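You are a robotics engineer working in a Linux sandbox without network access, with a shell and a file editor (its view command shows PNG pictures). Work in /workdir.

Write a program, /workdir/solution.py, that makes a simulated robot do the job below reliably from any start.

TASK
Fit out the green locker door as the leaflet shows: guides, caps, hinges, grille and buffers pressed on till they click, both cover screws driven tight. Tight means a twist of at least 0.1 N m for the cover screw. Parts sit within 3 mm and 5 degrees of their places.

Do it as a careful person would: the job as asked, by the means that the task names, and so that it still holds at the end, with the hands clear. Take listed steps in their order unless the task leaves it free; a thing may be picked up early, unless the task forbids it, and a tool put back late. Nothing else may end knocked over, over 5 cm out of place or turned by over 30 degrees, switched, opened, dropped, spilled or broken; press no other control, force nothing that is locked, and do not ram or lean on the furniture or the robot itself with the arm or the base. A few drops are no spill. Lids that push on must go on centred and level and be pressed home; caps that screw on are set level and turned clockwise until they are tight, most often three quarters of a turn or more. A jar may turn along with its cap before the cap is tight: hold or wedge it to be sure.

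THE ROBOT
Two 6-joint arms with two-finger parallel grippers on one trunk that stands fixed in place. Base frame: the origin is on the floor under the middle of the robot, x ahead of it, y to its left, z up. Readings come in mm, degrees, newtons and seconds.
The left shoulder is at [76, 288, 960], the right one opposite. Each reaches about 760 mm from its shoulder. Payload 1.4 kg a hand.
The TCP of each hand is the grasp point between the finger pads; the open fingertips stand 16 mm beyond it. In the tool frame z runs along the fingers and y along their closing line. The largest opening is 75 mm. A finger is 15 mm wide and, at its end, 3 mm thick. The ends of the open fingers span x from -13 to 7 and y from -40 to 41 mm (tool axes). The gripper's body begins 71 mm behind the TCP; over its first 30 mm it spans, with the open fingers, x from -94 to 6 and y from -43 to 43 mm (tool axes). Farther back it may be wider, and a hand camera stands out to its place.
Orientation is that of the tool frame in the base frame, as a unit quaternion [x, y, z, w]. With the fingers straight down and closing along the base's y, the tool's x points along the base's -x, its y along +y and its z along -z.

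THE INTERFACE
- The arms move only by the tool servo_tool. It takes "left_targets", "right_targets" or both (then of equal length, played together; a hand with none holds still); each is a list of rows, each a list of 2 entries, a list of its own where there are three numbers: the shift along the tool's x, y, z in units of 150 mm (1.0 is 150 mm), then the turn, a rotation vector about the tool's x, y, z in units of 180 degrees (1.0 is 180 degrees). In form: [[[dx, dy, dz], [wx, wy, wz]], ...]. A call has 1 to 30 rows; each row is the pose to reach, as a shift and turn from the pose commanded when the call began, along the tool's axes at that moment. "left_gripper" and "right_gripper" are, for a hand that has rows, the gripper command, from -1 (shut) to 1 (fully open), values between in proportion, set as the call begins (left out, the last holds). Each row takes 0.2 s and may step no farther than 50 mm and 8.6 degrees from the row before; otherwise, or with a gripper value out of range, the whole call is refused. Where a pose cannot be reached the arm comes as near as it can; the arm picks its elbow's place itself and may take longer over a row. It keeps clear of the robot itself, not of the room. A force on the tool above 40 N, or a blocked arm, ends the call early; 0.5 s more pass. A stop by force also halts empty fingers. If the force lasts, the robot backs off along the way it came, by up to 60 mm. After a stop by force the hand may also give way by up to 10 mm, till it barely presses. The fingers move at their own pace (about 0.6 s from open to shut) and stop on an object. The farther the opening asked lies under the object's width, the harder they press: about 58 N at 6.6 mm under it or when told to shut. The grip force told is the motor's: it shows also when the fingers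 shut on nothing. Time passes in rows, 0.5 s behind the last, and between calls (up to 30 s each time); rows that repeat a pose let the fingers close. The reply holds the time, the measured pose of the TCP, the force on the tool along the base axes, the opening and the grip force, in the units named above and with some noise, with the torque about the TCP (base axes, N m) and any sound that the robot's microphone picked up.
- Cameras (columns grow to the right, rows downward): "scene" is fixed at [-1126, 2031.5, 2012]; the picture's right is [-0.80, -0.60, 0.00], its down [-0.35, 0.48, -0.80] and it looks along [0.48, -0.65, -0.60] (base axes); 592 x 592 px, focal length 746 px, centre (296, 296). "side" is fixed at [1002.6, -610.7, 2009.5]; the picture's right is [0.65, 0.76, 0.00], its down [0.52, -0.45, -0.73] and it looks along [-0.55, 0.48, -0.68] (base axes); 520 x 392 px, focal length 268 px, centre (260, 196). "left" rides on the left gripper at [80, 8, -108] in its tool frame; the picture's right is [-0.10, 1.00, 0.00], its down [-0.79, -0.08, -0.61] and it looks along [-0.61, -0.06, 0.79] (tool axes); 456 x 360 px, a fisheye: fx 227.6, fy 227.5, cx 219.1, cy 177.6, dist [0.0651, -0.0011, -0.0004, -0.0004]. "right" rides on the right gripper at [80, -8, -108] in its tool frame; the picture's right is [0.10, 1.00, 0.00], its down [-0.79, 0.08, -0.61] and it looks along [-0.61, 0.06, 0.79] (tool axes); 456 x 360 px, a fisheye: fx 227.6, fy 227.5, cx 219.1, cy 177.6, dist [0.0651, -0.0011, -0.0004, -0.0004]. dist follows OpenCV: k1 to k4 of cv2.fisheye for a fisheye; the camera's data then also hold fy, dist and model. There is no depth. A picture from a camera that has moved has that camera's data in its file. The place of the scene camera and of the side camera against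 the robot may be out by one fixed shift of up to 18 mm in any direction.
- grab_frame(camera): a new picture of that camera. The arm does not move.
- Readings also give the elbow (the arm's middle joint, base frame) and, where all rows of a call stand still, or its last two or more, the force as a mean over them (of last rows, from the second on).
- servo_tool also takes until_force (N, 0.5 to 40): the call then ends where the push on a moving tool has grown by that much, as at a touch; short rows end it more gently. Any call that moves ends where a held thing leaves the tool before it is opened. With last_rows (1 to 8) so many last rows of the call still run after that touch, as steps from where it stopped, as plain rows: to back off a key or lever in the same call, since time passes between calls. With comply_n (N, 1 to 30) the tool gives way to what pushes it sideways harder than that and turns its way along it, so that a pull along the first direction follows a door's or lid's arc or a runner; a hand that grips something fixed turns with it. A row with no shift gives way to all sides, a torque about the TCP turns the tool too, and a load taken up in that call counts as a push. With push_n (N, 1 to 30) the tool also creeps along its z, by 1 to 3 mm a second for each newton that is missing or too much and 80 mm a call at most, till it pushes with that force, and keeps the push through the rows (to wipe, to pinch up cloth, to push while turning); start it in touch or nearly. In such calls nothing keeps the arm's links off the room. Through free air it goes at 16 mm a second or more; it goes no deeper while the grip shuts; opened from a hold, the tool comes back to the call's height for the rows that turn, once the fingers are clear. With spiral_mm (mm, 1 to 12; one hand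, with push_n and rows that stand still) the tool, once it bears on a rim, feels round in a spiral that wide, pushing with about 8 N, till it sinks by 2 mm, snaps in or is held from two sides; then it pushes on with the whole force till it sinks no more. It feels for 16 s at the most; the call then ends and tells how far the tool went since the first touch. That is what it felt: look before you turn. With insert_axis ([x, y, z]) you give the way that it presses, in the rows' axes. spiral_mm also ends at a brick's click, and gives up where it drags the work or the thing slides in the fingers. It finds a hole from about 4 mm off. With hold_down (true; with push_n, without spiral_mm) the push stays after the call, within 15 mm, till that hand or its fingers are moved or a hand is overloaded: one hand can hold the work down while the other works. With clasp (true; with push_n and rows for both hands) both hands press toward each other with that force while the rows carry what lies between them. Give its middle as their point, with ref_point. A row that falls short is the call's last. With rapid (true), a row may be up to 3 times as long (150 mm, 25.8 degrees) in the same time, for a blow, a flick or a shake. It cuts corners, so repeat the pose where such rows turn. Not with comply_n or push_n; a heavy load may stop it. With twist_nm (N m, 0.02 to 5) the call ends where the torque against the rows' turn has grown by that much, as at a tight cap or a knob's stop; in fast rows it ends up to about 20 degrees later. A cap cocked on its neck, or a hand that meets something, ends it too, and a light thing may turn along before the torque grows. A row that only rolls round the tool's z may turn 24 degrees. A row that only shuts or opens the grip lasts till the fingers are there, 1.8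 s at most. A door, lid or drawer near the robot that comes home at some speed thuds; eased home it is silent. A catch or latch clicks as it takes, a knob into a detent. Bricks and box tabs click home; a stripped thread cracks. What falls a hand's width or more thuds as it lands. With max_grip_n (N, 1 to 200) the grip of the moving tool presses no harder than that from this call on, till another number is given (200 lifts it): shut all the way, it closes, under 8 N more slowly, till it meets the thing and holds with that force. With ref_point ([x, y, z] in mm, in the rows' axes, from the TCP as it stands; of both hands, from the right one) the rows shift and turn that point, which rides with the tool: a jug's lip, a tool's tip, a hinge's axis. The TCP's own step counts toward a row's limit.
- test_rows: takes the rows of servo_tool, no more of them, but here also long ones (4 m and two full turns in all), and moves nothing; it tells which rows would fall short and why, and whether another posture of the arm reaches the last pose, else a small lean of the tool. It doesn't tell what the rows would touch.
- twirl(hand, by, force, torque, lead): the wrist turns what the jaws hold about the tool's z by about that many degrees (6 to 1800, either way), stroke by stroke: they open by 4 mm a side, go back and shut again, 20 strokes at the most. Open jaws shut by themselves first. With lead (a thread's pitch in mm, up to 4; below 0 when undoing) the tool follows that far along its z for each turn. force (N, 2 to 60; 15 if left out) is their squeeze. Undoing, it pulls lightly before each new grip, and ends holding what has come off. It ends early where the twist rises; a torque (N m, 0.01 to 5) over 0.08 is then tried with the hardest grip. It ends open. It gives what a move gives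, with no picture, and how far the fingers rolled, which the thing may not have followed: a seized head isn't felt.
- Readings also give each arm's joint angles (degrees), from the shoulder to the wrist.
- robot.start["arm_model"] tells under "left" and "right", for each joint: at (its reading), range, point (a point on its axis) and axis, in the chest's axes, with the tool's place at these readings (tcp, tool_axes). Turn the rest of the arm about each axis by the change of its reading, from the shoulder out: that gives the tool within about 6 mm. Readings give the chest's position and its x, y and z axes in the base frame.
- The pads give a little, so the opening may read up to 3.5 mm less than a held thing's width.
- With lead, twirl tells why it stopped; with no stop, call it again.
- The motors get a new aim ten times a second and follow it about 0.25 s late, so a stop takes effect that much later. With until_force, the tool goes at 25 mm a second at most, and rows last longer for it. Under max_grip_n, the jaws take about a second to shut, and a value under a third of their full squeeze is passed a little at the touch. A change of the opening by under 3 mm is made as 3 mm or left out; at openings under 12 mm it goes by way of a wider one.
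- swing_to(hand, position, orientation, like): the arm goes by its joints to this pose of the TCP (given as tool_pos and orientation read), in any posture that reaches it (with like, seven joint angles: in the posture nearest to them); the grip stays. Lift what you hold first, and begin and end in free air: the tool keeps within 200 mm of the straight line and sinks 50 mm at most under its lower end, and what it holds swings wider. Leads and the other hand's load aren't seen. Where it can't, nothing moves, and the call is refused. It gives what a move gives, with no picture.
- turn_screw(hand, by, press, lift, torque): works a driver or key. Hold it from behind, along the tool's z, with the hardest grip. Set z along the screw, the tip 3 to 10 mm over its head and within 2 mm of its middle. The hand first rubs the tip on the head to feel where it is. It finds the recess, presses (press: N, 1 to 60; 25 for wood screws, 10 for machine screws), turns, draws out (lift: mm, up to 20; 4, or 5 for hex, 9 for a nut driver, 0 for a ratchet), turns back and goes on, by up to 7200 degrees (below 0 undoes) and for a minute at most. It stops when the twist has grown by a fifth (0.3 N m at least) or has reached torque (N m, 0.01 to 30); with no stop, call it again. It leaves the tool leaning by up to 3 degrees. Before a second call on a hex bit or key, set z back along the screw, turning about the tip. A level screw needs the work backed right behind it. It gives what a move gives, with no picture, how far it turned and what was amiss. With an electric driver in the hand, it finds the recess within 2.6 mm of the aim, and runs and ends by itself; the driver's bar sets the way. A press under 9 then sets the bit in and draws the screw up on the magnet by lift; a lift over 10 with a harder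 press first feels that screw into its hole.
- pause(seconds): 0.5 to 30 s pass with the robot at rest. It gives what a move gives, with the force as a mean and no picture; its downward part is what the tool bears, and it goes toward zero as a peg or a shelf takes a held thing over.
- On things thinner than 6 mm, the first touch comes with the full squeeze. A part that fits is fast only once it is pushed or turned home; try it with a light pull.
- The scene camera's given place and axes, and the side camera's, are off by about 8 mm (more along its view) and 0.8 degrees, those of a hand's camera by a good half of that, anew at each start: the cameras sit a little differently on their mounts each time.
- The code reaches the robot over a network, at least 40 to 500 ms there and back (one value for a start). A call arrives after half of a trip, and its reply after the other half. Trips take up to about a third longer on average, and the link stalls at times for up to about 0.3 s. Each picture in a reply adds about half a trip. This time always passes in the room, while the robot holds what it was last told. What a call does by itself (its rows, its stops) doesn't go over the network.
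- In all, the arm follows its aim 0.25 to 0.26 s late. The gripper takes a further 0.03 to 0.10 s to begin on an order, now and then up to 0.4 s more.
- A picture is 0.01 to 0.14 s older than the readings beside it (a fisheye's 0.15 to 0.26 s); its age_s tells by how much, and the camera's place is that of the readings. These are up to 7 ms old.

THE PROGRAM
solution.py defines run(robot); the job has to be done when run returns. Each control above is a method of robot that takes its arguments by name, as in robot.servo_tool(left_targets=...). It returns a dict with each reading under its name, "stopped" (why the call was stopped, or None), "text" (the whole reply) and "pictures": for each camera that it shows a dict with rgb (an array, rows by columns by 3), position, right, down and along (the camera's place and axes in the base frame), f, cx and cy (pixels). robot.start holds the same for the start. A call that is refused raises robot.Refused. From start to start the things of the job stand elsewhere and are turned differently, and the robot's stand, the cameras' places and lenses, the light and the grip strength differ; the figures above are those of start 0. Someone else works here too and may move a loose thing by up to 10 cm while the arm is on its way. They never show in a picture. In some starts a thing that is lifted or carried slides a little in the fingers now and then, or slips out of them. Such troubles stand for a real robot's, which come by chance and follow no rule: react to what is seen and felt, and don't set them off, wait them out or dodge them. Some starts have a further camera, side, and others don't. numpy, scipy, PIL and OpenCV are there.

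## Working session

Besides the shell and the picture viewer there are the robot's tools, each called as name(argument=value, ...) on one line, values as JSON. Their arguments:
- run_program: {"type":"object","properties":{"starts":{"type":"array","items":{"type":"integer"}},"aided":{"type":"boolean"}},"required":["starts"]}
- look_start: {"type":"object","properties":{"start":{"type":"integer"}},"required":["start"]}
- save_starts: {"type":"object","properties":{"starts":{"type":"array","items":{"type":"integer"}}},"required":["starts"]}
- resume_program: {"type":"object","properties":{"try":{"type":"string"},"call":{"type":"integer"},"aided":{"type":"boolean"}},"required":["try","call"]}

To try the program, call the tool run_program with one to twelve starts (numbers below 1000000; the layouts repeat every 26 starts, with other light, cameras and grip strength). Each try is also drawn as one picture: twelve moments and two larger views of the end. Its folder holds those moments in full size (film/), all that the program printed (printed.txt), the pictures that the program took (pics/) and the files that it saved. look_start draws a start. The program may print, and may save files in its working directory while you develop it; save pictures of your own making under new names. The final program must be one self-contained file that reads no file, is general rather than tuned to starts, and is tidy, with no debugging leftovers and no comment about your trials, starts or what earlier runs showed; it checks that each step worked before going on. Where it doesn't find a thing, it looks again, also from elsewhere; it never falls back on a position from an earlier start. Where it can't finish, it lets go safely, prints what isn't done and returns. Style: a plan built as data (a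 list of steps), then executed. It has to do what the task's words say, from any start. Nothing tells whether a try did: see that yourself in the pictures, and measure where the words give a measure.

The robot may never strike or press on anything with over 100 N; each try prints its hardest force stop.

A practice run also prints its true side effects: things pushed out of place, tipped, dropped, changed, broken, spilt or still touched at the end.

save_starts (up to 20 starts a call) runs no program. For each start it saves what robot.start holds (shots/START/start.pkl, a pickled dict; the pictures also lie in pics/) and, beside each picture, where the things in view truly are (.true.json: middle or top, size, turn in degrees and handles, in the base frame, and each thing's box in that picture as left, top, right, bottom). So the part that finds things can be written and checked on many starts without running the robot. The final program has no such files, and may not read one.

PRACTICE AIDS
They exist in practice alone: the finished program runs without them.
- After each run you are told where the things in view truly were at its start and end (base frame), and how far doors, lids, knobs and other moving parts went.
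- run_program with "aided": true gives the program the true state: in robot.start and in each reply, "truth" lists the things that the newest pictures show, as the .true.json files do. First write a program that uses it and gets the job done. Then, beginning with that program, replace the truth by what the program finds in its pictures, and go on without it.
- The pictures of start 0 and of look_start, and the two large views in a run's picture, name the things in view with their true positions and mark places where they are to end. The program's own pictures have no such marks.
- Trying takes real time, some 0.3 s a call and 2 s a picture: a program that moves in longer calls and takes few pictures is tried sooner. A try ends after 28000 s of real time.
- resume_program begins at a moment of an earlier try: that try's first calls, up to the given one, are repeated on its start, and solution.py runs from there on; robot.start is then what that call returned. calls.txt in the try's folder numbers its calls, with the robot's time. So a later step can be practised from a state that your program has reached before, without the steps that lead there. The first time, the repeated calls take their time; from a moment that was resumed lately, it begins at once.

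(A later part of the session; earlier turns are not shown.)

```bash
cd /workdir && ls . dev dev/src src 2>/dev/null | head -100 && wc -l dev/src/*.py src/*.py 2>/dev/null
```

```text
.:
dev
pics
runs
shots
solution.py
src
start0
v

dev:
__pycache__
ba0.pkl
ba0.py
base0.py
build.py
cam.py
dbg.py
exp.py
fit_hand.py
fit_hand2.py
hand0.pkl
j1.py
j2.py
kin.py
l1.pkl
l1.py
l2.py
l3.py
l4.py
l5.py
lib.py
mont.py
plot.py
r6.py
refine.py
s1.py
s2.py
s3.py
s4.py
s5.py
s6.py
s7.py
scene6.pkl
shape.json
shape.py

src:
10_geometry.py
20_models.py
30_vision.py
40_kinematics.py
50_arm.py
60_bench.py
99_debug.py
  196 src/10_geometry.py
  113 src/20_models.py
  214 src/30_vision.py
   68 src/40_kinematics.py
  155 src/50_arm.py
   92 src/60_bench.py
    2 src/99_debug.py
  840 total
```

```bash
cd /workdir && cat src/10_geometry.py src/20_models.py
```

```text
import functools
import itertools
from dataclasses import dataclass, field

import cv2
import numpy as np
from scipy.sparse.csgraph import connected_components
from scipy.spatial import ConvexHull
from scipy.spatial.transform import Rotation

HANDS = ("left", "right")
SIDE = {"left": 1, "right": -1}
X, Y, Z = np.eye(3)


# ---------------------------------------------------------------- geometry

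def unit(v):
    v = np.asarray(v, float)
    return v / (np.linalg.norm(v, axis=-1, keepdims=True) + 1e-12)


def rot(vector):
    """Rotation matrix of a rotation vector in degrees."""
    return cv2.Rodrigues(np.radians(np.asarray(vector, float)))[0]


def rotvec(matrix):
    """Rotation vector in degrees of a rotation matrix or pose."""
    m = np.asarray(matrix)[:3, :3]
    skew = np.array([m[2, 1] - m[1, 2], m[0, 2] - m[2, 0], m[1, 0] - m[0, 1]]) / 2
    sine, cosine = np.linalg.norm(skew), (np.trace(m) - 1) / 2
    if cosine > -0.99:
        return unit(skew) * np.degrees(np.arctan2(sine, cosine))
    axis = np.linalg.eigh(m + m.T)[1][:, 2]
    return axis * (1 if axis @ skew >= 0 else -1) * np.degrees(np.arctan2(sine, cosine))


def frame(place=(0, 0, 0), turn=(0, 0, 0)):
    """Pose from a position and a rotation (a vector in degrees, or a matrix)."""
    pose = np.eye(4)
    pose[:3, :3] = turn if np.ndim(turn) == 2 else rot(turn)
    pose[:3, 3] = place
    return pose


def inverse(pose):
    return frame(-pose[:3, :3].T @ pose[:3, 3], pose[:3, :3].T)


def carry(pose, points):
    return np.asarray(points, float) @ pose[:3, :3].T + pose[:3, 3]


def shifted(pose, shift):
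    return frame(pose[:3, 3] + shift, pose[:3, :3])


def nudged(pose, step, about=None):
    """The pose shifted by step[:3] and turned by step[3:] about a point, in the outer axes."""
    about = pose[:3, 3] if about is None else about
    turn = rot(step[3:6])
    return frame(turn @ (pose[:3, 3] - about) + about + step[:3], turn @ pose[:3, :3])


def offset(pose, origin):
    """The step that nudges origin into pose."""
    return np.r_[pose[:3, 3] - origin[:3, 3], rotvec(pose[:3, :3] @ origin[:3, :3].T)]


def blend(a, b, share):
    return nudged(a, offset(b, a) * share)


def lever(arm, axes=np.eye(3)):
    """How a step along and about these axes nudges a pose that lies at the end of this arm."""
    return np.block([[axes, np.radians(np.cross(axes.T, arm)).T], [np.zeros((3, 3)), axes]])


def angle_between(a, b):
    return np.degrees(np.arccos(np.clip(unit(a) @ unit(b), -1, 1)))


def turn_onto(a, b):
    """The smallest rotation that takes direction a to direction b."""
    axis = np.cross(a, b)
    if np.linalg.norm(axis) < 1e-9:
        axis = np.cross(a, X if abs(unit(a)[0]) < 0.9 else Y)
    return rot(unit(axis) * angle_between(a, b))


def least_squares(residuals, prior, start=None, knee=2.0, rounds=6):
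    """Robust Gauss-Newton fit with a zero-mean prior (spreads or a covariance). Gives the solution and the data's information."""
    pull = np.linalg.inv(prior) if np.ndim(prior) == 2 else np.diag(np.asarray(prior, float) ** -2)
    x = np.zeros(len(pull)) if start is None else np.array(start, float)
    for turn in range(rounds):
        r = residuals(x)
        if turn % 3 == 0:
            slopes = np.stack([(residuals(x + step) - r) / 0.02 for step in np.eye(len(x)) * 0.02], 1)
        weight = 1 / (1 + (r / (knee * max(1, 3 - turn))) ** 2)
        information = slopes.T @ (slopes * weight[:, None])
        x -= np.linalg.solve(information + pull, slopes.T @ (weight * r) + pull @ x)
    return x, information


# ---------------------------------------------------------------- solid models

class Solid:
    """A convex solid of one paint, less some convex holes."""

    def __init__(self, points, paint=None, holes=()):
        points = np.asarray(points, float)
        hull = ConvexHull(points)
        self.corners = points[hull.vertices]
        _, first, face = np.unique(np.round(hull.equations, 3) + 0.0, axis=0, return_index=True, return_inverse=True)
        self.normals, self.reach = hull.equations[first, :3], -hull.equations[first, 3]
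        self.paint, self.holes = paint, list(holes)
        face = face.ravel()
        self.edges = np.array([points[np.delete(hull.simplices[i], k)]
                               for i, beside in enumerate(hull.neighbors) for k, j in enumerate(beside)
                               if i < j and face[i] != face[j]])

    def edge_points(self, spacing):
        points = [self.corners]
        for a, b in self.edges:
            count = int(np.linalg.norm(b - a) // spacing)
            points.append(np.linspace(a, b, count + 2)[1:-1])
        return np.concatenate(points)

    def distance(self, points):
        """Signed distance of the points from the solid; an underestimate off its edges."""
        return (points @ self.normals.T - self.reach).max(-1)


def box(xs, ys, zs, paint=None, holes=(), bevel=0.0):
    """A box between these bounds; its upright edges may be rounded."""
    xs, ys = sorted(xs), sorted(ys)
    plan = [(xs[i] + (1 - 2 * i) * bevel * a, ys[j] + (1 - 2 * j) * bevel * b)
            for i in (0, 1) for j in (0, 1) for a, b in ((0, 1), (0.134, 0.5), (0.5, 0.134), (1, 0))]
    return Solid([(x, y, z) for x, y in set(plan) for z in zs], paint, holes)


def peg(centre, profile, paint=None, holes=(), axis=2, sides=16):
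    """A turned solid through the (radius, height) pairs of its profile."""
    angles = (np.arange(sides) + 0.5) * 2 * np.pi / sides
    grow = 2 / (1 + np.cos(np.pi / sides))
    points = np.array([(centre[0] + grow * r * np.cos(a), centre[1] + grow * r * np.sin(a), h)
                       for r, h in profile for a in angles])
    return Solid(np.roll(points, axis + 1, 1), paint, holes)


def rod(centre, radius, heights, paint=None, holes=(), axis=2, sides=16):
    return peg(centre, [(radius, h) for h in heights], paint, holes, axis, sides)


def span(half):
    return -half, half


class Model:
    """A rigid body of solids, with numbered faces for drawing."""

    def __init__(self, *solids):
        self.solids = solids
        faces, self.paints, self.groups, self.normals, self.labels = {}, [], [], [], {}
        for solid in solids:
            for piece in [solid] + solid.holes:
                sign, paint = 1 if piece is solid else -1, piece.paint or solid.paint
                smooth = connected_components(piece.normals @ piece.normals.T > np.cos(np.radians(33)))[1]
                base, labels = len(self.paints), []
                for normal, reach, patch in zip(sign * piece.normals, sign * piece.reach, smooth):
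                    key = (paint, *np.round(normal, 2) + 0.0, round(reach, 1))
                    if key not in faces:
                        faces[key] = len(self.paints)
                        self.paints.append(paint)
                        self.groups.append((base, patch))
                        self.normals.append(normal)
                    labels.append(faces[key])
                self.labels[id(solid), id(piece)] = np.array(labels)
        self.groups = np.unique(self.groups, axis=0, return_inverse=True)[1].ravel()
        self.normals = np.array(self.normals)
        outlines = [solid.edge_points(30) for solid in solids]
        self.outline = np.concatenate(outlines)
        self.starts = np.cumsum([0] + [len(points) for points in outlines[:-1]])
        self.corners = np.concatenate([solid.corners for solid in solids])
        self.low, self.high = self.corners.min(0), self.corners.max(0)
        self.middle, self.radius = (self.low + self.high) / 2, np.linalg.norm(self.high - self.low) / 2

    def distance(self, points):
        return np.min([solid.distance(points) for solid in self.solids], 0)

    def skin(self):
        """Points along the edges, at most a few millimetres apart."""
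        points = np.concatenate([solid.edge_points(4) for solid in self.solids])
        return points[np.unique(np.round(points / 2), axis=0, return_index=True)[1]]


# ---------------------------------------------------------------- the kit and the hand
# All measures are in mm. The kit's frame lies on the board under the middle of the door, with x toward
# the hinges and z up. A part's frame lies at its foot and is parallel to the kit's when it is fitted.

BOTH = (1, -1)
TABLE = -12.0
FLOOR = 2.0
LOCK = -55.0


def dot(centre, radius, height):
    return rod(centre, radius, (height - 0.3, height + 1), "black", sides=12)


def stud(centre, radius, height, paint="pin", foot=1.0):
    return peg(centre, [(radius, foot), (radius, height - 1.6), (radius - 1, height)], paint, sides=12)


def collar(x, y, length, width):
    inside = box((x - length + 1.9, x + length - 1.9), (y - width + 1.9, y + width - 1.9), (FLOOR, 12))
    return box((x - length, x + length), (y - width, y + width), (1, 7), "green", [inside])


def door_side(s):
    notch = box((LOCK - 15 * s - 7, LOCK - 15 * s + 7), (160 * s, 180 * s), (14, 30))
    return [box((110 * s, 108.5 * s), span(170), (0, 19), "green"),
            box(span(110), (170 * s, 168.5 * s), (0, 19), "green", [notch]),
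            rod((LOCK, 68 * s), 6, (1, 31), "pin"),
            peg((LOCK, 68 * s), [(6, 31), (4.8, 34)], "steel", [dot((LOCK, 68 * s), 3, 34)]),
            collar(LOCK - 15 * s, 135 * s, 15.4, 10.4),
            stud((LOCK + 15 * s, 40 * s), 2.5, 15), stud((-92, 103 * s), 3, 13), stud((22, 142 * s), 3, 17),
            stud((77, 92 * s), 2.5, 11), stud((77, 124 * s), 2.5, 11)]


def board_side(s):
    return [box((-120, -111), (146 * s, 171 * s), (0, 7.5), "brown"),
            box((-120, -87), (171 * s, 180 * s), (0, 7.5), "brown"),
            box((86, 114), (171 * s, 180 * s), (0, 7.5), "brown"),
            box((5 + 55 * s - 4.3, 5 + 55 * s + 4.3), (334, 406), (0, 12), "brown"),
            rod((-149, -247 + 25 * s), 7.5, (0, 12), "brown", [rod((-149, -247 + 25 * s), 3.2, (1, 30), sides=12)])]


DOOR = Model(box(span(110), span(170), (0, FLOOR), "green"), collar(77, 0, 19.6, 42.6),
             box((65, 89), span(33), (1, FLOOR + 0.3), "black"), *door_side(1), *door_side(-1))
BOARD = Model(box((-200, 141), span(429), (TABLE, 0), "wood"), *board_side(1), *board_side(-1),
              box((-82, -48), (208, 242), (0, 6.5), "brown", [rod((-65, 225), 8.5, (0.2, 30))]),
              box((-196, -182), (326, 422), (0, 0.3), "paper"))

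SHAPES = {
    "lock case": Model(box(span(25), span(50), (0, 10), "steel", bevel=3.5, holes=[
        dot((15, 40), 3, 10), dot((-15, -40), 3, 10), rod((0, 0), 8, (-1, 11), "shade"),
        rod((0, 22), 8.2, (-1, 11), "shade"), box(span(4.6), (22, 40.8), (-1, 11), "shade"),
        box(span(20), (-34, -18), (2, 11))])),
    "barrel": Model(rod((0, 0), 7.6, (0, 25.4), "brass"), box(span(4), (0, 18.5), (0, 25.4), "brass"),
                    rod((0, 0), 5.5, (20, 25.7), "steel"), box(span(0.5), span(4), (20, 25.9), "black")),
    "follower": Model(rod((0, 0), 7.5, (0, 10.5), "brass"), box(span(21), span(7), (10.5, 13.5), "brass", bevel=5),
                      box(span(4), span(4), (13.5, 27.5), "slate"),
                      *[stud((15 * s, 0), 2.5, 24.5, "brass", 13.5) for s in BOTH]),
    "dead bolt": Model(box(span(19), span(7), (0, 12), "slate"), box((2.6, 15.5), span(5), (12, 24), "slate")),
    "rod guide": Model(Solid([(a * (13 - c), b * (7.8 - c), z) for a in BOTH for b in BOTH
                              for c, z in ((1.2, 0), (0, 1.2), (0, 25.6))],
                             "white", [box(span(5.6), span(20), (14.6, 40))])),
    "latch rod": Model(rod((0, 0), 7.2, (0, 4), "steel", [rod((0, 0), 2.9, (-1, 6), "shade", sides=12)]),
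                       Solid([(s * x, y, z) for s in BOTH for x, y in ((5, 4), (5, 171), (2, 177.6)) for z in (0, 4)],
                             "steel")),
    "lock cover": Model(box(span(28), span(76.5), (0, 33), "green", [
        box(span(26), span(90), (-1, 31)), *[rod((0, 68 * s), 3.7, (20, 40), "shade", sides=12) for s in BOTH]])),
    "cover screw": Model(peg((0, 0), [(2, 0), (3, 1), (3, 14)], "steel", sides=12),
                         peg((0, 0), [(5.5, 14), (5.5, 17), (4.5, 18)], "steel")),
    "grille": Model(box(span(17), span(40), (0, 16), "cream"),
                    *[box((x - 1.3, x + 1.3), span(33.5), (10, 16.2), "black") for x in (-10.2, -3.4, 3.4, 10.2)]),
    "hinge": Model(box((-10.5, 16), span(26), (0, 2.5), "steel", [dot((0, 16 * s), 3, 2.5) for s in BOTH], bevel=2),
                   box((13.3, 16), span(26), (0, 19.5), "steel"), rod((19.5, 14.5), 6.3, span(26), "steel", axis=1),
                   rod((19.5, 14.5), 3, span(29), "slate", axis=1, sides=12)),
    "stiffener": Model(box(span(20), span(154), (0, 1.8), "steel",
                           [rod((0, 142 * s), 3.5, (-1, 5), "shade", sides=12) for s in BOTH]),
                       box(span(12.8), span(126.5), (1.8, 15.7), "steel",
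                           [box(span(11.4), span(200), (2.1, 14.3), "shade")])),
    "push cap": Model(peg((0, 0), [(8, 0), (8, 15.8), (5, 18.8)], "rubber", [rod((0, 0), 3.4, (-1, 12), "black", sides=12)])),
    "buffer": Model(peg((0, 0), [(7, 0), (7, 19.8), (5, 22)], "red", [rod((0, 0), 3.4, (-1, 12), "black", sides=12)])),
    "screwdriver": Model(peg((0, 0), [(10, -83), (13.5, -78), (13.5, -14), (9, -8)], "amber", axis=0),
                         peg((0, 0), [(9, -8), (12.5, 0), (12.5, 11), (8, 16)], "amber", axis=0),
                         rod((0, 0), 3, (16, 84), "steel", axis=0, sides=12)),
}

TIP = 14.7
FINGER_SECTIONS = [(TIP, -5.5, 0.0, 2.4, 2.4), (-11.2, -29.3, 0.6, 6.9, 4.0), (-29.5, -46.5, 1.8, 14.3, 6.0),
                   (-52.5, -60.0, 3.2, 23.6, 20.0), (-61.8, -60.0, 3.2, 23.6, 23.6)]


def finger(s, rack):
    """A finger at no opening, from its sections (z, back, inside, outside at the front and at the back)."""
    cuts = [[(x, s * y, z) for x, y in ((6.3, inner), (6.3, outer), (back, inner), (back, rear))]
            for z, back, inner, outer, rear in FINGER_SECTIONS]
    solids = [Solid(a + b, "hand") for a, b in itertools.pairwise(cuts)]
    if rack:
        solids += [box((-60, 6.3), (3.2 * s, 23.5 * s), (-67.9, -61.8), "hand"),
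                   box((-14, 6.3), (-34.9 * s, 5 * s), (-67.9, -63.2), "hand")]
    return Model(*solids)


def palm(s):
    return Model(box((-88, -4), (-38 * s, 45 * s), (-80, -68.5), "hand"), box((-80, 5), span(25), (-80, -77), "hand"),
                 rod((-44, 0), 27, (-150, -80), "hand"))


GRIPPERS = {hand: (palm(side), finger(1, side == 1), finger(-1, side == -1)) for hand, side in SIDE.items()}


def gripper_bodies(hand, pose, gap):
    return [(model, pose @ frame((0, s * gap / 2, 0))) for model, s in zip(GRIPPERS[hand], (0, 1, -1))]
```

```bash
cd /workdir && cat src/30_vision.py src/40_kinematics.py
```

```text
# ---------------------------------------------------------------- pictures

TILE, RIM, SLOTS = 8, 2, 12


class Lens:
    """A fisheye lens, with tables of its rays."""

    def __init__(self, picture):
        self.focal = np.array([picture["f"], picture["fy"]])
        self.centre = np.array([picture["cx"], picture["cy"]])
        self.bend = np.array(picture["dist"])
        self.size = np.array(picture["rgb"].shape[1::-1])
        self.tables = {}

    def stretch(self, angle):
        square = angle * angle
        return 1 + square * (self.bend[0] + square * (self.bend[1] + square * (self.bend[2] + square * self.bend[3])))

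    def project(self, points):
        side = np.hypot(points[..., 0], points[..., 1]) + 1e-9
        angle = np.minimum(np.arctan2(side, points[..., 2]), 1.75)
        return self.centre + self.focal * points[..., :2] * (angle * self.stretch(angle) / side)[..., None]

    def rays(self, pixels):
        plane = (pixels - self.centre) / self.focal
        radius = angle = np.hypot(plane[..., 0], plane[..., 1]) + 1e-9
        for _ in range(8):
            angle = radius / self.stretch(angle)
        return np.concatenate([plane * (np.sin(angle) / radius)[..., None], np.cos(angle)[..., None]], -1)

    def table(self, scale, fine):
        """Rays of fine x fine samples in each pixel of the picture shrunk by scale, with a rim around it."""
        if (scale, fine) not in self.tables:
            cols, rows = np.meshgrid(*[np.arange((n // scale + 2 * RIM) * fine) for n in self.size])
            stagger = (np.stack([rows % 2, 1 - cols % 2], -1) - 0.5) * 0.5 * (fine > 1)
            pixels = ((np.stack([cols, rows], -1) + 0.5 + stagger) / fine - RIM) * scale - 0.5
            self.tables[scale, fine] = np.moveaxis(self.rays(pixels), -1, 0).astype(np.float32).copy()
        return self.tables[scale, fine]


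@functools.lru_cache
def blur_matrices(fine, blur):
    """Weights that take a tile's samples, and the borders between them, to its pixels."""
    places = (np.arange((TILE + 2 * RIM) * fine) + 0.5) / fine - RIM - 0.5
    weights = [np.exp(-0.5 * ((np.arange(TILE)[:, None] - at) / blur) ** 2) for at in (places, places[:-1] + 0.5 / fine)]
    return [(w / w.sum(1, keepdims=True)).astype(np.float32) for w in weights]


@dataclass
class Marks:
    """Edges of a body found in a picture: each point shows at this distance along its direction."""
    points: np.ndarray
    directions: np.ndarray
    distances: np.ndarray
    spreads: np.ndarray

    def errors(self, lens, body_in_camera):
        pixels = lens.project(carry(body_in_camera, self.points))
        return ((pixels * self.directions).sum(1) - self.distances) / self.spreads


NO_MARKS = Marks(np.zeros((0, 3)), np.zeros((0, 2)), np.zeros(0), np.zeros(0))


class Drawing:
    """Bodies, as (model, pose in the camera's frame), ray-cast into a window of a picture."""

    def __init__(self, lens, bodies, window=None, scale=1, fine=1):
        self.lens, self.bodies, self.scale, self.fine = lens, bodies, scale, fine
        size = lens.size // scale
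        low, high = (np.zeros(2), size) if window is None else np.asarray(window) / scale
        low, high = np.clip(low, 0, size - TILE), np.clip(high, TILE, size)
        self.tiles = np.clip(np.ceil((high - low) / TILE), 1, size // TILE).astype(int)
        self.low = np.clip((low + high - self.tiles * TILE) // 2, 0, size - self.tiles * TILE).astype(int)
        (u0, v0), (u1, v1) = self.low * fine, (self.low + self.tiles * TILE + 2 * RIM) * fine
        self.rays = lens.table(scale, fine)[:, v0:v1, u0:u1]
        self.nearness = np.full(self.rays.shape[1:], 1e-5, np.float32)
        self.label = np.zeros(self.rays.shape[1:], np.int32)
        owners, groups, self.paints = [[-1]], [[0]], ["void"]
        for index, (model, pose) in enumerate(bodies):
            first = len(self.paints)
            if self.cast(model, pose, first):
                owners.append(np.full(len(model.paints), index))
                groups.append(model.groups + first)
                self.paints += model.paints
        self.owner, self.group = np.concatenate(owners), np.concatenate(groups)

    def cast(self, model, pose, first):
        pixels = self.lens.project(carry(pose, model.outline))
        samples = ((pixels + 0.5) / self.scale + RIM - self.low) * self.fine
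        limit = self.label.shape[::-1]
        lows = np.clip(np.minimum.reduceat(samples, model.starts) - 2 * self.fine, 0, limit).astype(int)
        highs = np.clip(np.maximum.reduceat(samples, model.starts) + 2 * self.fine + 1, 0, limit).astype(int)
        shown = np.flatnonzero((highs > lows).all(1))
        eye = -pose[:3, :3].T @ pose[:3, 3]

        def crossing(piece, rays):
            """Inverse distances at which the rays enter and leave the piece's planes."""
            gaps = piece.reach - piece.normals @ eye
            slopes = (piece.normals @ pose[:3, :3].T / np.where(gaps == 0, 1e-6, gaps)[:, None]).astype(np.float32)
            return slopes[gaps < 0] @ rays, slopes[gaps >= 0] @ rays, gaps < 0

        for index in shown:
            solid = model.solids[index]
            area = np.s_[lows[index, 1]:highs[index, 1], lows[index, 0]:highs[index, 0]]
            rays = self.rays[(slice(None), *area)].reshape(3, -1)
            enter, leave, front = crossing(solid, rays)
            if not front.any():
                continue
            near, far = enter.min(0), np.maximum(leave.max(0), self.nearness[area].ravel())
            hit = np.flatnonzero(near > far)
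            near, far = near[hit], far[hit]
            label = model.labels[id(solid), id(solid)][front][enter[:, hit].argmin(0)]
            bores = [(hole, *crossing(hole, rays[:, hit])) for hole in solid.holes]
            for hole, enter, leave, front in bores + bores[-2::-1]:
                out = leave.max(0)
                inside = np.flatnonzero((near > out) & (near < enter.min(0, initial=np.inf)))
                near[inside] = out[inside]
                label[inside] = model.labels[id(solid), id(hole)][~front][leave[:, inside].argmax(0)]
            keep = near > far
            where = np.divmod(hit[keep], highs[index, 0] - lows[index, 0])
            self.nearness[area][where], self.label[area][where] = near[keep], label[keep] + first
        return len(shown) > 0

    def cut(self, array, chosen, shrink=(0, 0)):
        """The chosen tiles of an array of samples, with their rims."""
        side, step = (TILE + 2 * RIM) * self.fine, TILE * self.fine
        windows = np.lib.stride_tricks.sliding_window_view(array, (side - shrink[0], side - shrink[1]), (0, 1))
        return windows[chosen[0] * step, chosen[1] * step]

    def borders(self, members):
        """Where edges of these bodies run between neighbouring samples, across and down, and how near they are."""
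        owner, group = self.owner[self.label], self.group[self.label]
        wanted = np.zeros(len(self.bodies) + 1, bool)
        wanted[list(members)] = True
        slack = 1 + 4 * self.scale / self.fine / self.lens.focal[0]
        found = []
        for a, b in ((np.s_[:, :-1], np.s_[:, 1:]), (np.s_[:-1], np.s_[1:])):
            first, second = self.nearness[a], self.nearness[b]
            on_top = np.where(owner[a] > owner[b], first * slack > second, first > second * slack)
            mine = (group[a] != group[b]) & wanted[np.where(on_top, owner[a], owner[b])]
            found.append(mine * np.maximum(first, second))
        return found

    def paint(self, image, chosen, blur, loose=0.7):
        """Fit a colour to each face in each chosen tile. Gives what the edge finder and the scores need."""
        labels = self.cut(self.label, chosen)
        count = len(labels)
        present = np.flatnonzero(np.bincount(labels.ravel()))
        rank = np.zeros(present[-1] + 1, int)
        rank[present] = np.arange(len(present))
        keys = rank[labels] + len(present) * np.arange(count)[:, None, None]
        shares = np.bincount(keys.ravel(), minlength=count * len(present)).reshape(count, -1)
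        slots = min(SLOTS, (shares > 0).sum(1).max())
        order = np.argsort(-shares, 1)
        slot = np.minimum(np.argsort(order, 1), slots - 1).ravel()[keys]
        faces = order[:, :slots]
        soften = blur_matrices(self.fine, blur)[0]
        masks = (slot[:, None] == np.arange(slots)[:, None, None]).astype(np.float32)
        cover = (soften @ masks @ soften.T).reshape(count, slots, -1)
        windows = np.lib.stride_tricks.sliding_window_view(image, (TILE, TILE), (0, 1))
        seen = windows[self.low[1] + chosen[0] * TILE, self.low[0] + chosen[1] * TILE].reshape(count, 3, -1).swapaxes(1, 2)
        gram, sums = cover @ cover.swapaxes(1, 2), cover @ seen
        total = np.bincount((faces[:, :, None] * len(present) + faces[:, None]).ravel(), gram.ravel(), len(present) ** 2)
        total = total.reshape(len(present), -1) + 1e-3 * np.eye(len(present))
        for family, pull in ((self.group[present], 0.8), (np.array(self.paints)[present], 0.3)):
            same = family[:, None] == family
            total += pull * (np.eye(len(present)) - same / same.sum(1))
        pooled = np.zeros((len(present), 3))
        np.add.at(pooled, faces, sums)
        typical = np.linalg.solve(total, pooled)
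        solver = np.linalg.inv(gram + loose * np.eye(slots)).astype(np.float32)
        colours = solver @ (sums + loose * typical[faces]).astype(np.float32)
        return slot, present[faces], cover, solver, colours, seen - cover.swapaxes(1, 2) @ colours

    def marks(self, image, members, blur=0.75, most=400):
        """Where the edges of these bodies really lie, as points in the frame of the first of them."""
        across, down = self.borders(members)
        rim, step = RIM * self.fine, TILE * self.fine
        inner = np.s_[rim:rim + self.tiles[1] * step, rim:rim + self.tiles[0] * step]
        near = np.maximum(across[inner], down[inner])
        rows, cols = np.nonzero(near)
        tile = rows // step * self.tiles[0] + cols // step
        counts = np.bincount(tile, minlength=self.tiles.prod())
        picked = np.flatnonzero(counts >= 3 * self.fine)
        if not len(picked):
            return NO_MARKS
        picked = picked[np.argsort(-counts[picked] * (1 + picked * 0.618 % 1), kind="stable")[:most]]
        chosen = np.divmod(picked, self.tiles[0])
        spots = self.rays[:, rows + rim, cols + rim] / near[rows, cols]
        spots = np.stack([np.bincount(tile, axis, len(counts))[picked] for axis in spots], 1) / counts[picked, None]

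        slot, _, cover, solver, colours, error = self.paint(image, chosen, blur)
        drawn = np.moveaxis(colours[np.arange(len(picked))[:, None, None], slot], -1, 1)
        soften, between = blur_matrices(self.fine, blur)
        slopes = np.stack([soften @ (np.diff(drawn, axis=3) * (self.cut(across, chosen, (0, 1)) > 0)[:, None]) @ between.T,
                           between @ (np.diff(drawn, axis=2) * (self.cut(down, chosen, (1, 0)) > 0)[:, None]) @ soften.T], 1)
        slopes = -self.fine * slopes.reshape(len(picked), 6, -1)
        free = slopes - (slopes @ cover.swapaxes(1, 2)) @ solver @ cover
        slopes, free = slopes.reshape(len(picked), 2, -1), free.reshape(len(picked), 2, -1)
        error = error.swapaxes(1, 2).reshape(len(picked), -1)
        strength, directions = np.linalg.eigh((slopes @ free.swapaxes(1, 2)).astype(float))
        strength = np.maximum(strength, 1e-3)
        directions = directions.swapaxes(1, 2)
        shifts = (directions @ (slopes @ error[..., None]))[..., 0] / strength
        noise = np.maximum((error ** 2).sum(1) - (strength * shifts ** 2).sum(1), 0) / error.shape[1] + 3
        spreads = np.sqrt(8 * noise[:, None] / np.maximum(strength - 0.08 * strength[:, 1:], 1e-3) + 0.15 ** 2)
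        tiles, ways = np.nonzero(spreads < 1.0)
        directions, spots = directions[tiles, ways], spots[tiles]
        distances = (self.lens.project(spots) * directions).sum(1) + self.scale * np.clip(1.2 * shifts[tiles, ways], -2.5, 2.5)
        return Marks(carry(inverse(self.bodies[members[0]][1]), spots), directions, distances, self.scale * spreads[tiles, ways])


# ---------------------------------------------------------------- arm kinematics

JOINT_POINTS = np.array([[60, 0, 0], [80, 0, 0], [80, 0, 264], [325, 0, 324], [325, 0, 250], [325, 0, 250.0]])
JOINT_AXES = np.array([Z, Y, Y, Y, X, Z])
JOINT_LOW = np.array([-148, -88, -88, -178, -88, -118.0])
JOINT_HIGH = np.array([148, 118, 85, -2, 88, 118.0])
UPPER_ARM, FOREARM, WRIST = 264.0, np.hypot(245, 60), 74.0
DOWN = np.diag([-1.0, 1, -1])


def shoulder(hand):
    return np.array([0, 300.0 * SIDE[hand], 960])


def joint_angles(hand, reading):
    """The six joint angles of the model, from the seven that are read."""
    q, s = reading[f"{hand}_joint angles"], SIDE[hand]
    return np.array([-s * q[0], q[1], q[3] - 90, q[4] - 90, s * (q[5] - 90), s * q[6]])


def forward(hand, joints):
    """The tool's pose in the base frame, with a point on each joint's axis and its direction."""
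    pose, points, axes = frame(shoulder(hand)), [], []
    for point, axis, angle in zip(JOINT_POINTS, JOINT_AXES, joints):
        points.append(carry(pose, point))
        axes.append(pose[:3, :3] @ axis)
        turn = rot(axis * angle)
        pose = pose @ frame(point - turn @ point, turn)
    return pose @ frame((281, 0, 83.7), DOWN), np.array(points), np.array(axes)


def solve(hand, poses, zero=0.0):
    """Joint angles for one or many tool poses, and how far inside the arm's range they lie (below 0: outside)."""
    turn = poses[..., :3, :3] @ DOWN
    wrist = poses[..., :3, 3] + poses[..., :3, :3] @ [-44, 0, -166.3] - shoulder(hand) - 60 * X
    heading = np.arctan2(wrist[..., 1], wrist[..., 0])
    c, s = np.cos(heading)[..., None], np.sin(heading)[..., None]
    ahead, aside = c * turn[..., 0, :] + s * turn[..., 1, :], c * turn[..., 1, :] - s * turn[..., 0, :]
    pitch = np.arctan2(ahead[..., 2], turn[..., 2, 2])
    out = np.hypot(wrist[..., 0], wrist[..., 1]) - 20 + WRIST * np.sin(pitch)
    up = wrist[..., 2] + WRIST * np.cos(pitch)
    cosine = (out ** 2 + up ** 2 - UPPER_ARM ** 2 - FOREARM ** 2) / (2 * UPPER_ARM * FOREARM)
    bend = np.arccos(np.clip(cosine, -1, 1))
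    lift = np.arctan2(out, up) - np.arctan2(FOREARM * np.sin(bend), UPPER_ARM + FOREARM * np.cos(bend))
    elbow = bend - np.arctan2(245, 60)
    joints = np.degrees(np.stack([heading, lift, elbow, pitch - lift - elbow, np.arcsin(np.clip(-aside[..., 2], -1, 1)),
                                  np.arctan2(aside[..., 0], aside[..., 1])], -1)) - zero
    stretch = (UPPER_ARM + FOREARM - np.hypot(out, up)) / 2
    return joints, np.minimum(np.minimum(joints - JOINT_LOW, JOINT_HIGH - joints).min(-1), stretch)


def jacobian(tool, points, axes):
    return np.r_[np.radians(np.cross(axes, tool[:3, 3] - points)).T, axes.T]


def gravity_torques(tool, points, axes):
    """Rough torques (N m) of the arm's own weight at its joints."""
    masses = ((points[2], 1.2, 1), ((points[2] + points[3]) / 2, 1.0, 2), (points[3], 0.5, 2), (points[4], 0.5, 3),
              (carry(tool, (-44, 0, -110)), 1.0, 5))
    return sum(9.81e-3 * mass * (np.cross(place - points, -Z) * axes).sum(1) * (np.arange(6) <= link)
               for place, mass, link in masses)


def leaning(yaw, pitch):
    """The tool's orientation when it points down but for a lean by pitch toward the heading yaw."""
    return rot(yaw * Z) @ rot(-pitch * Y) @ DOWN
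```

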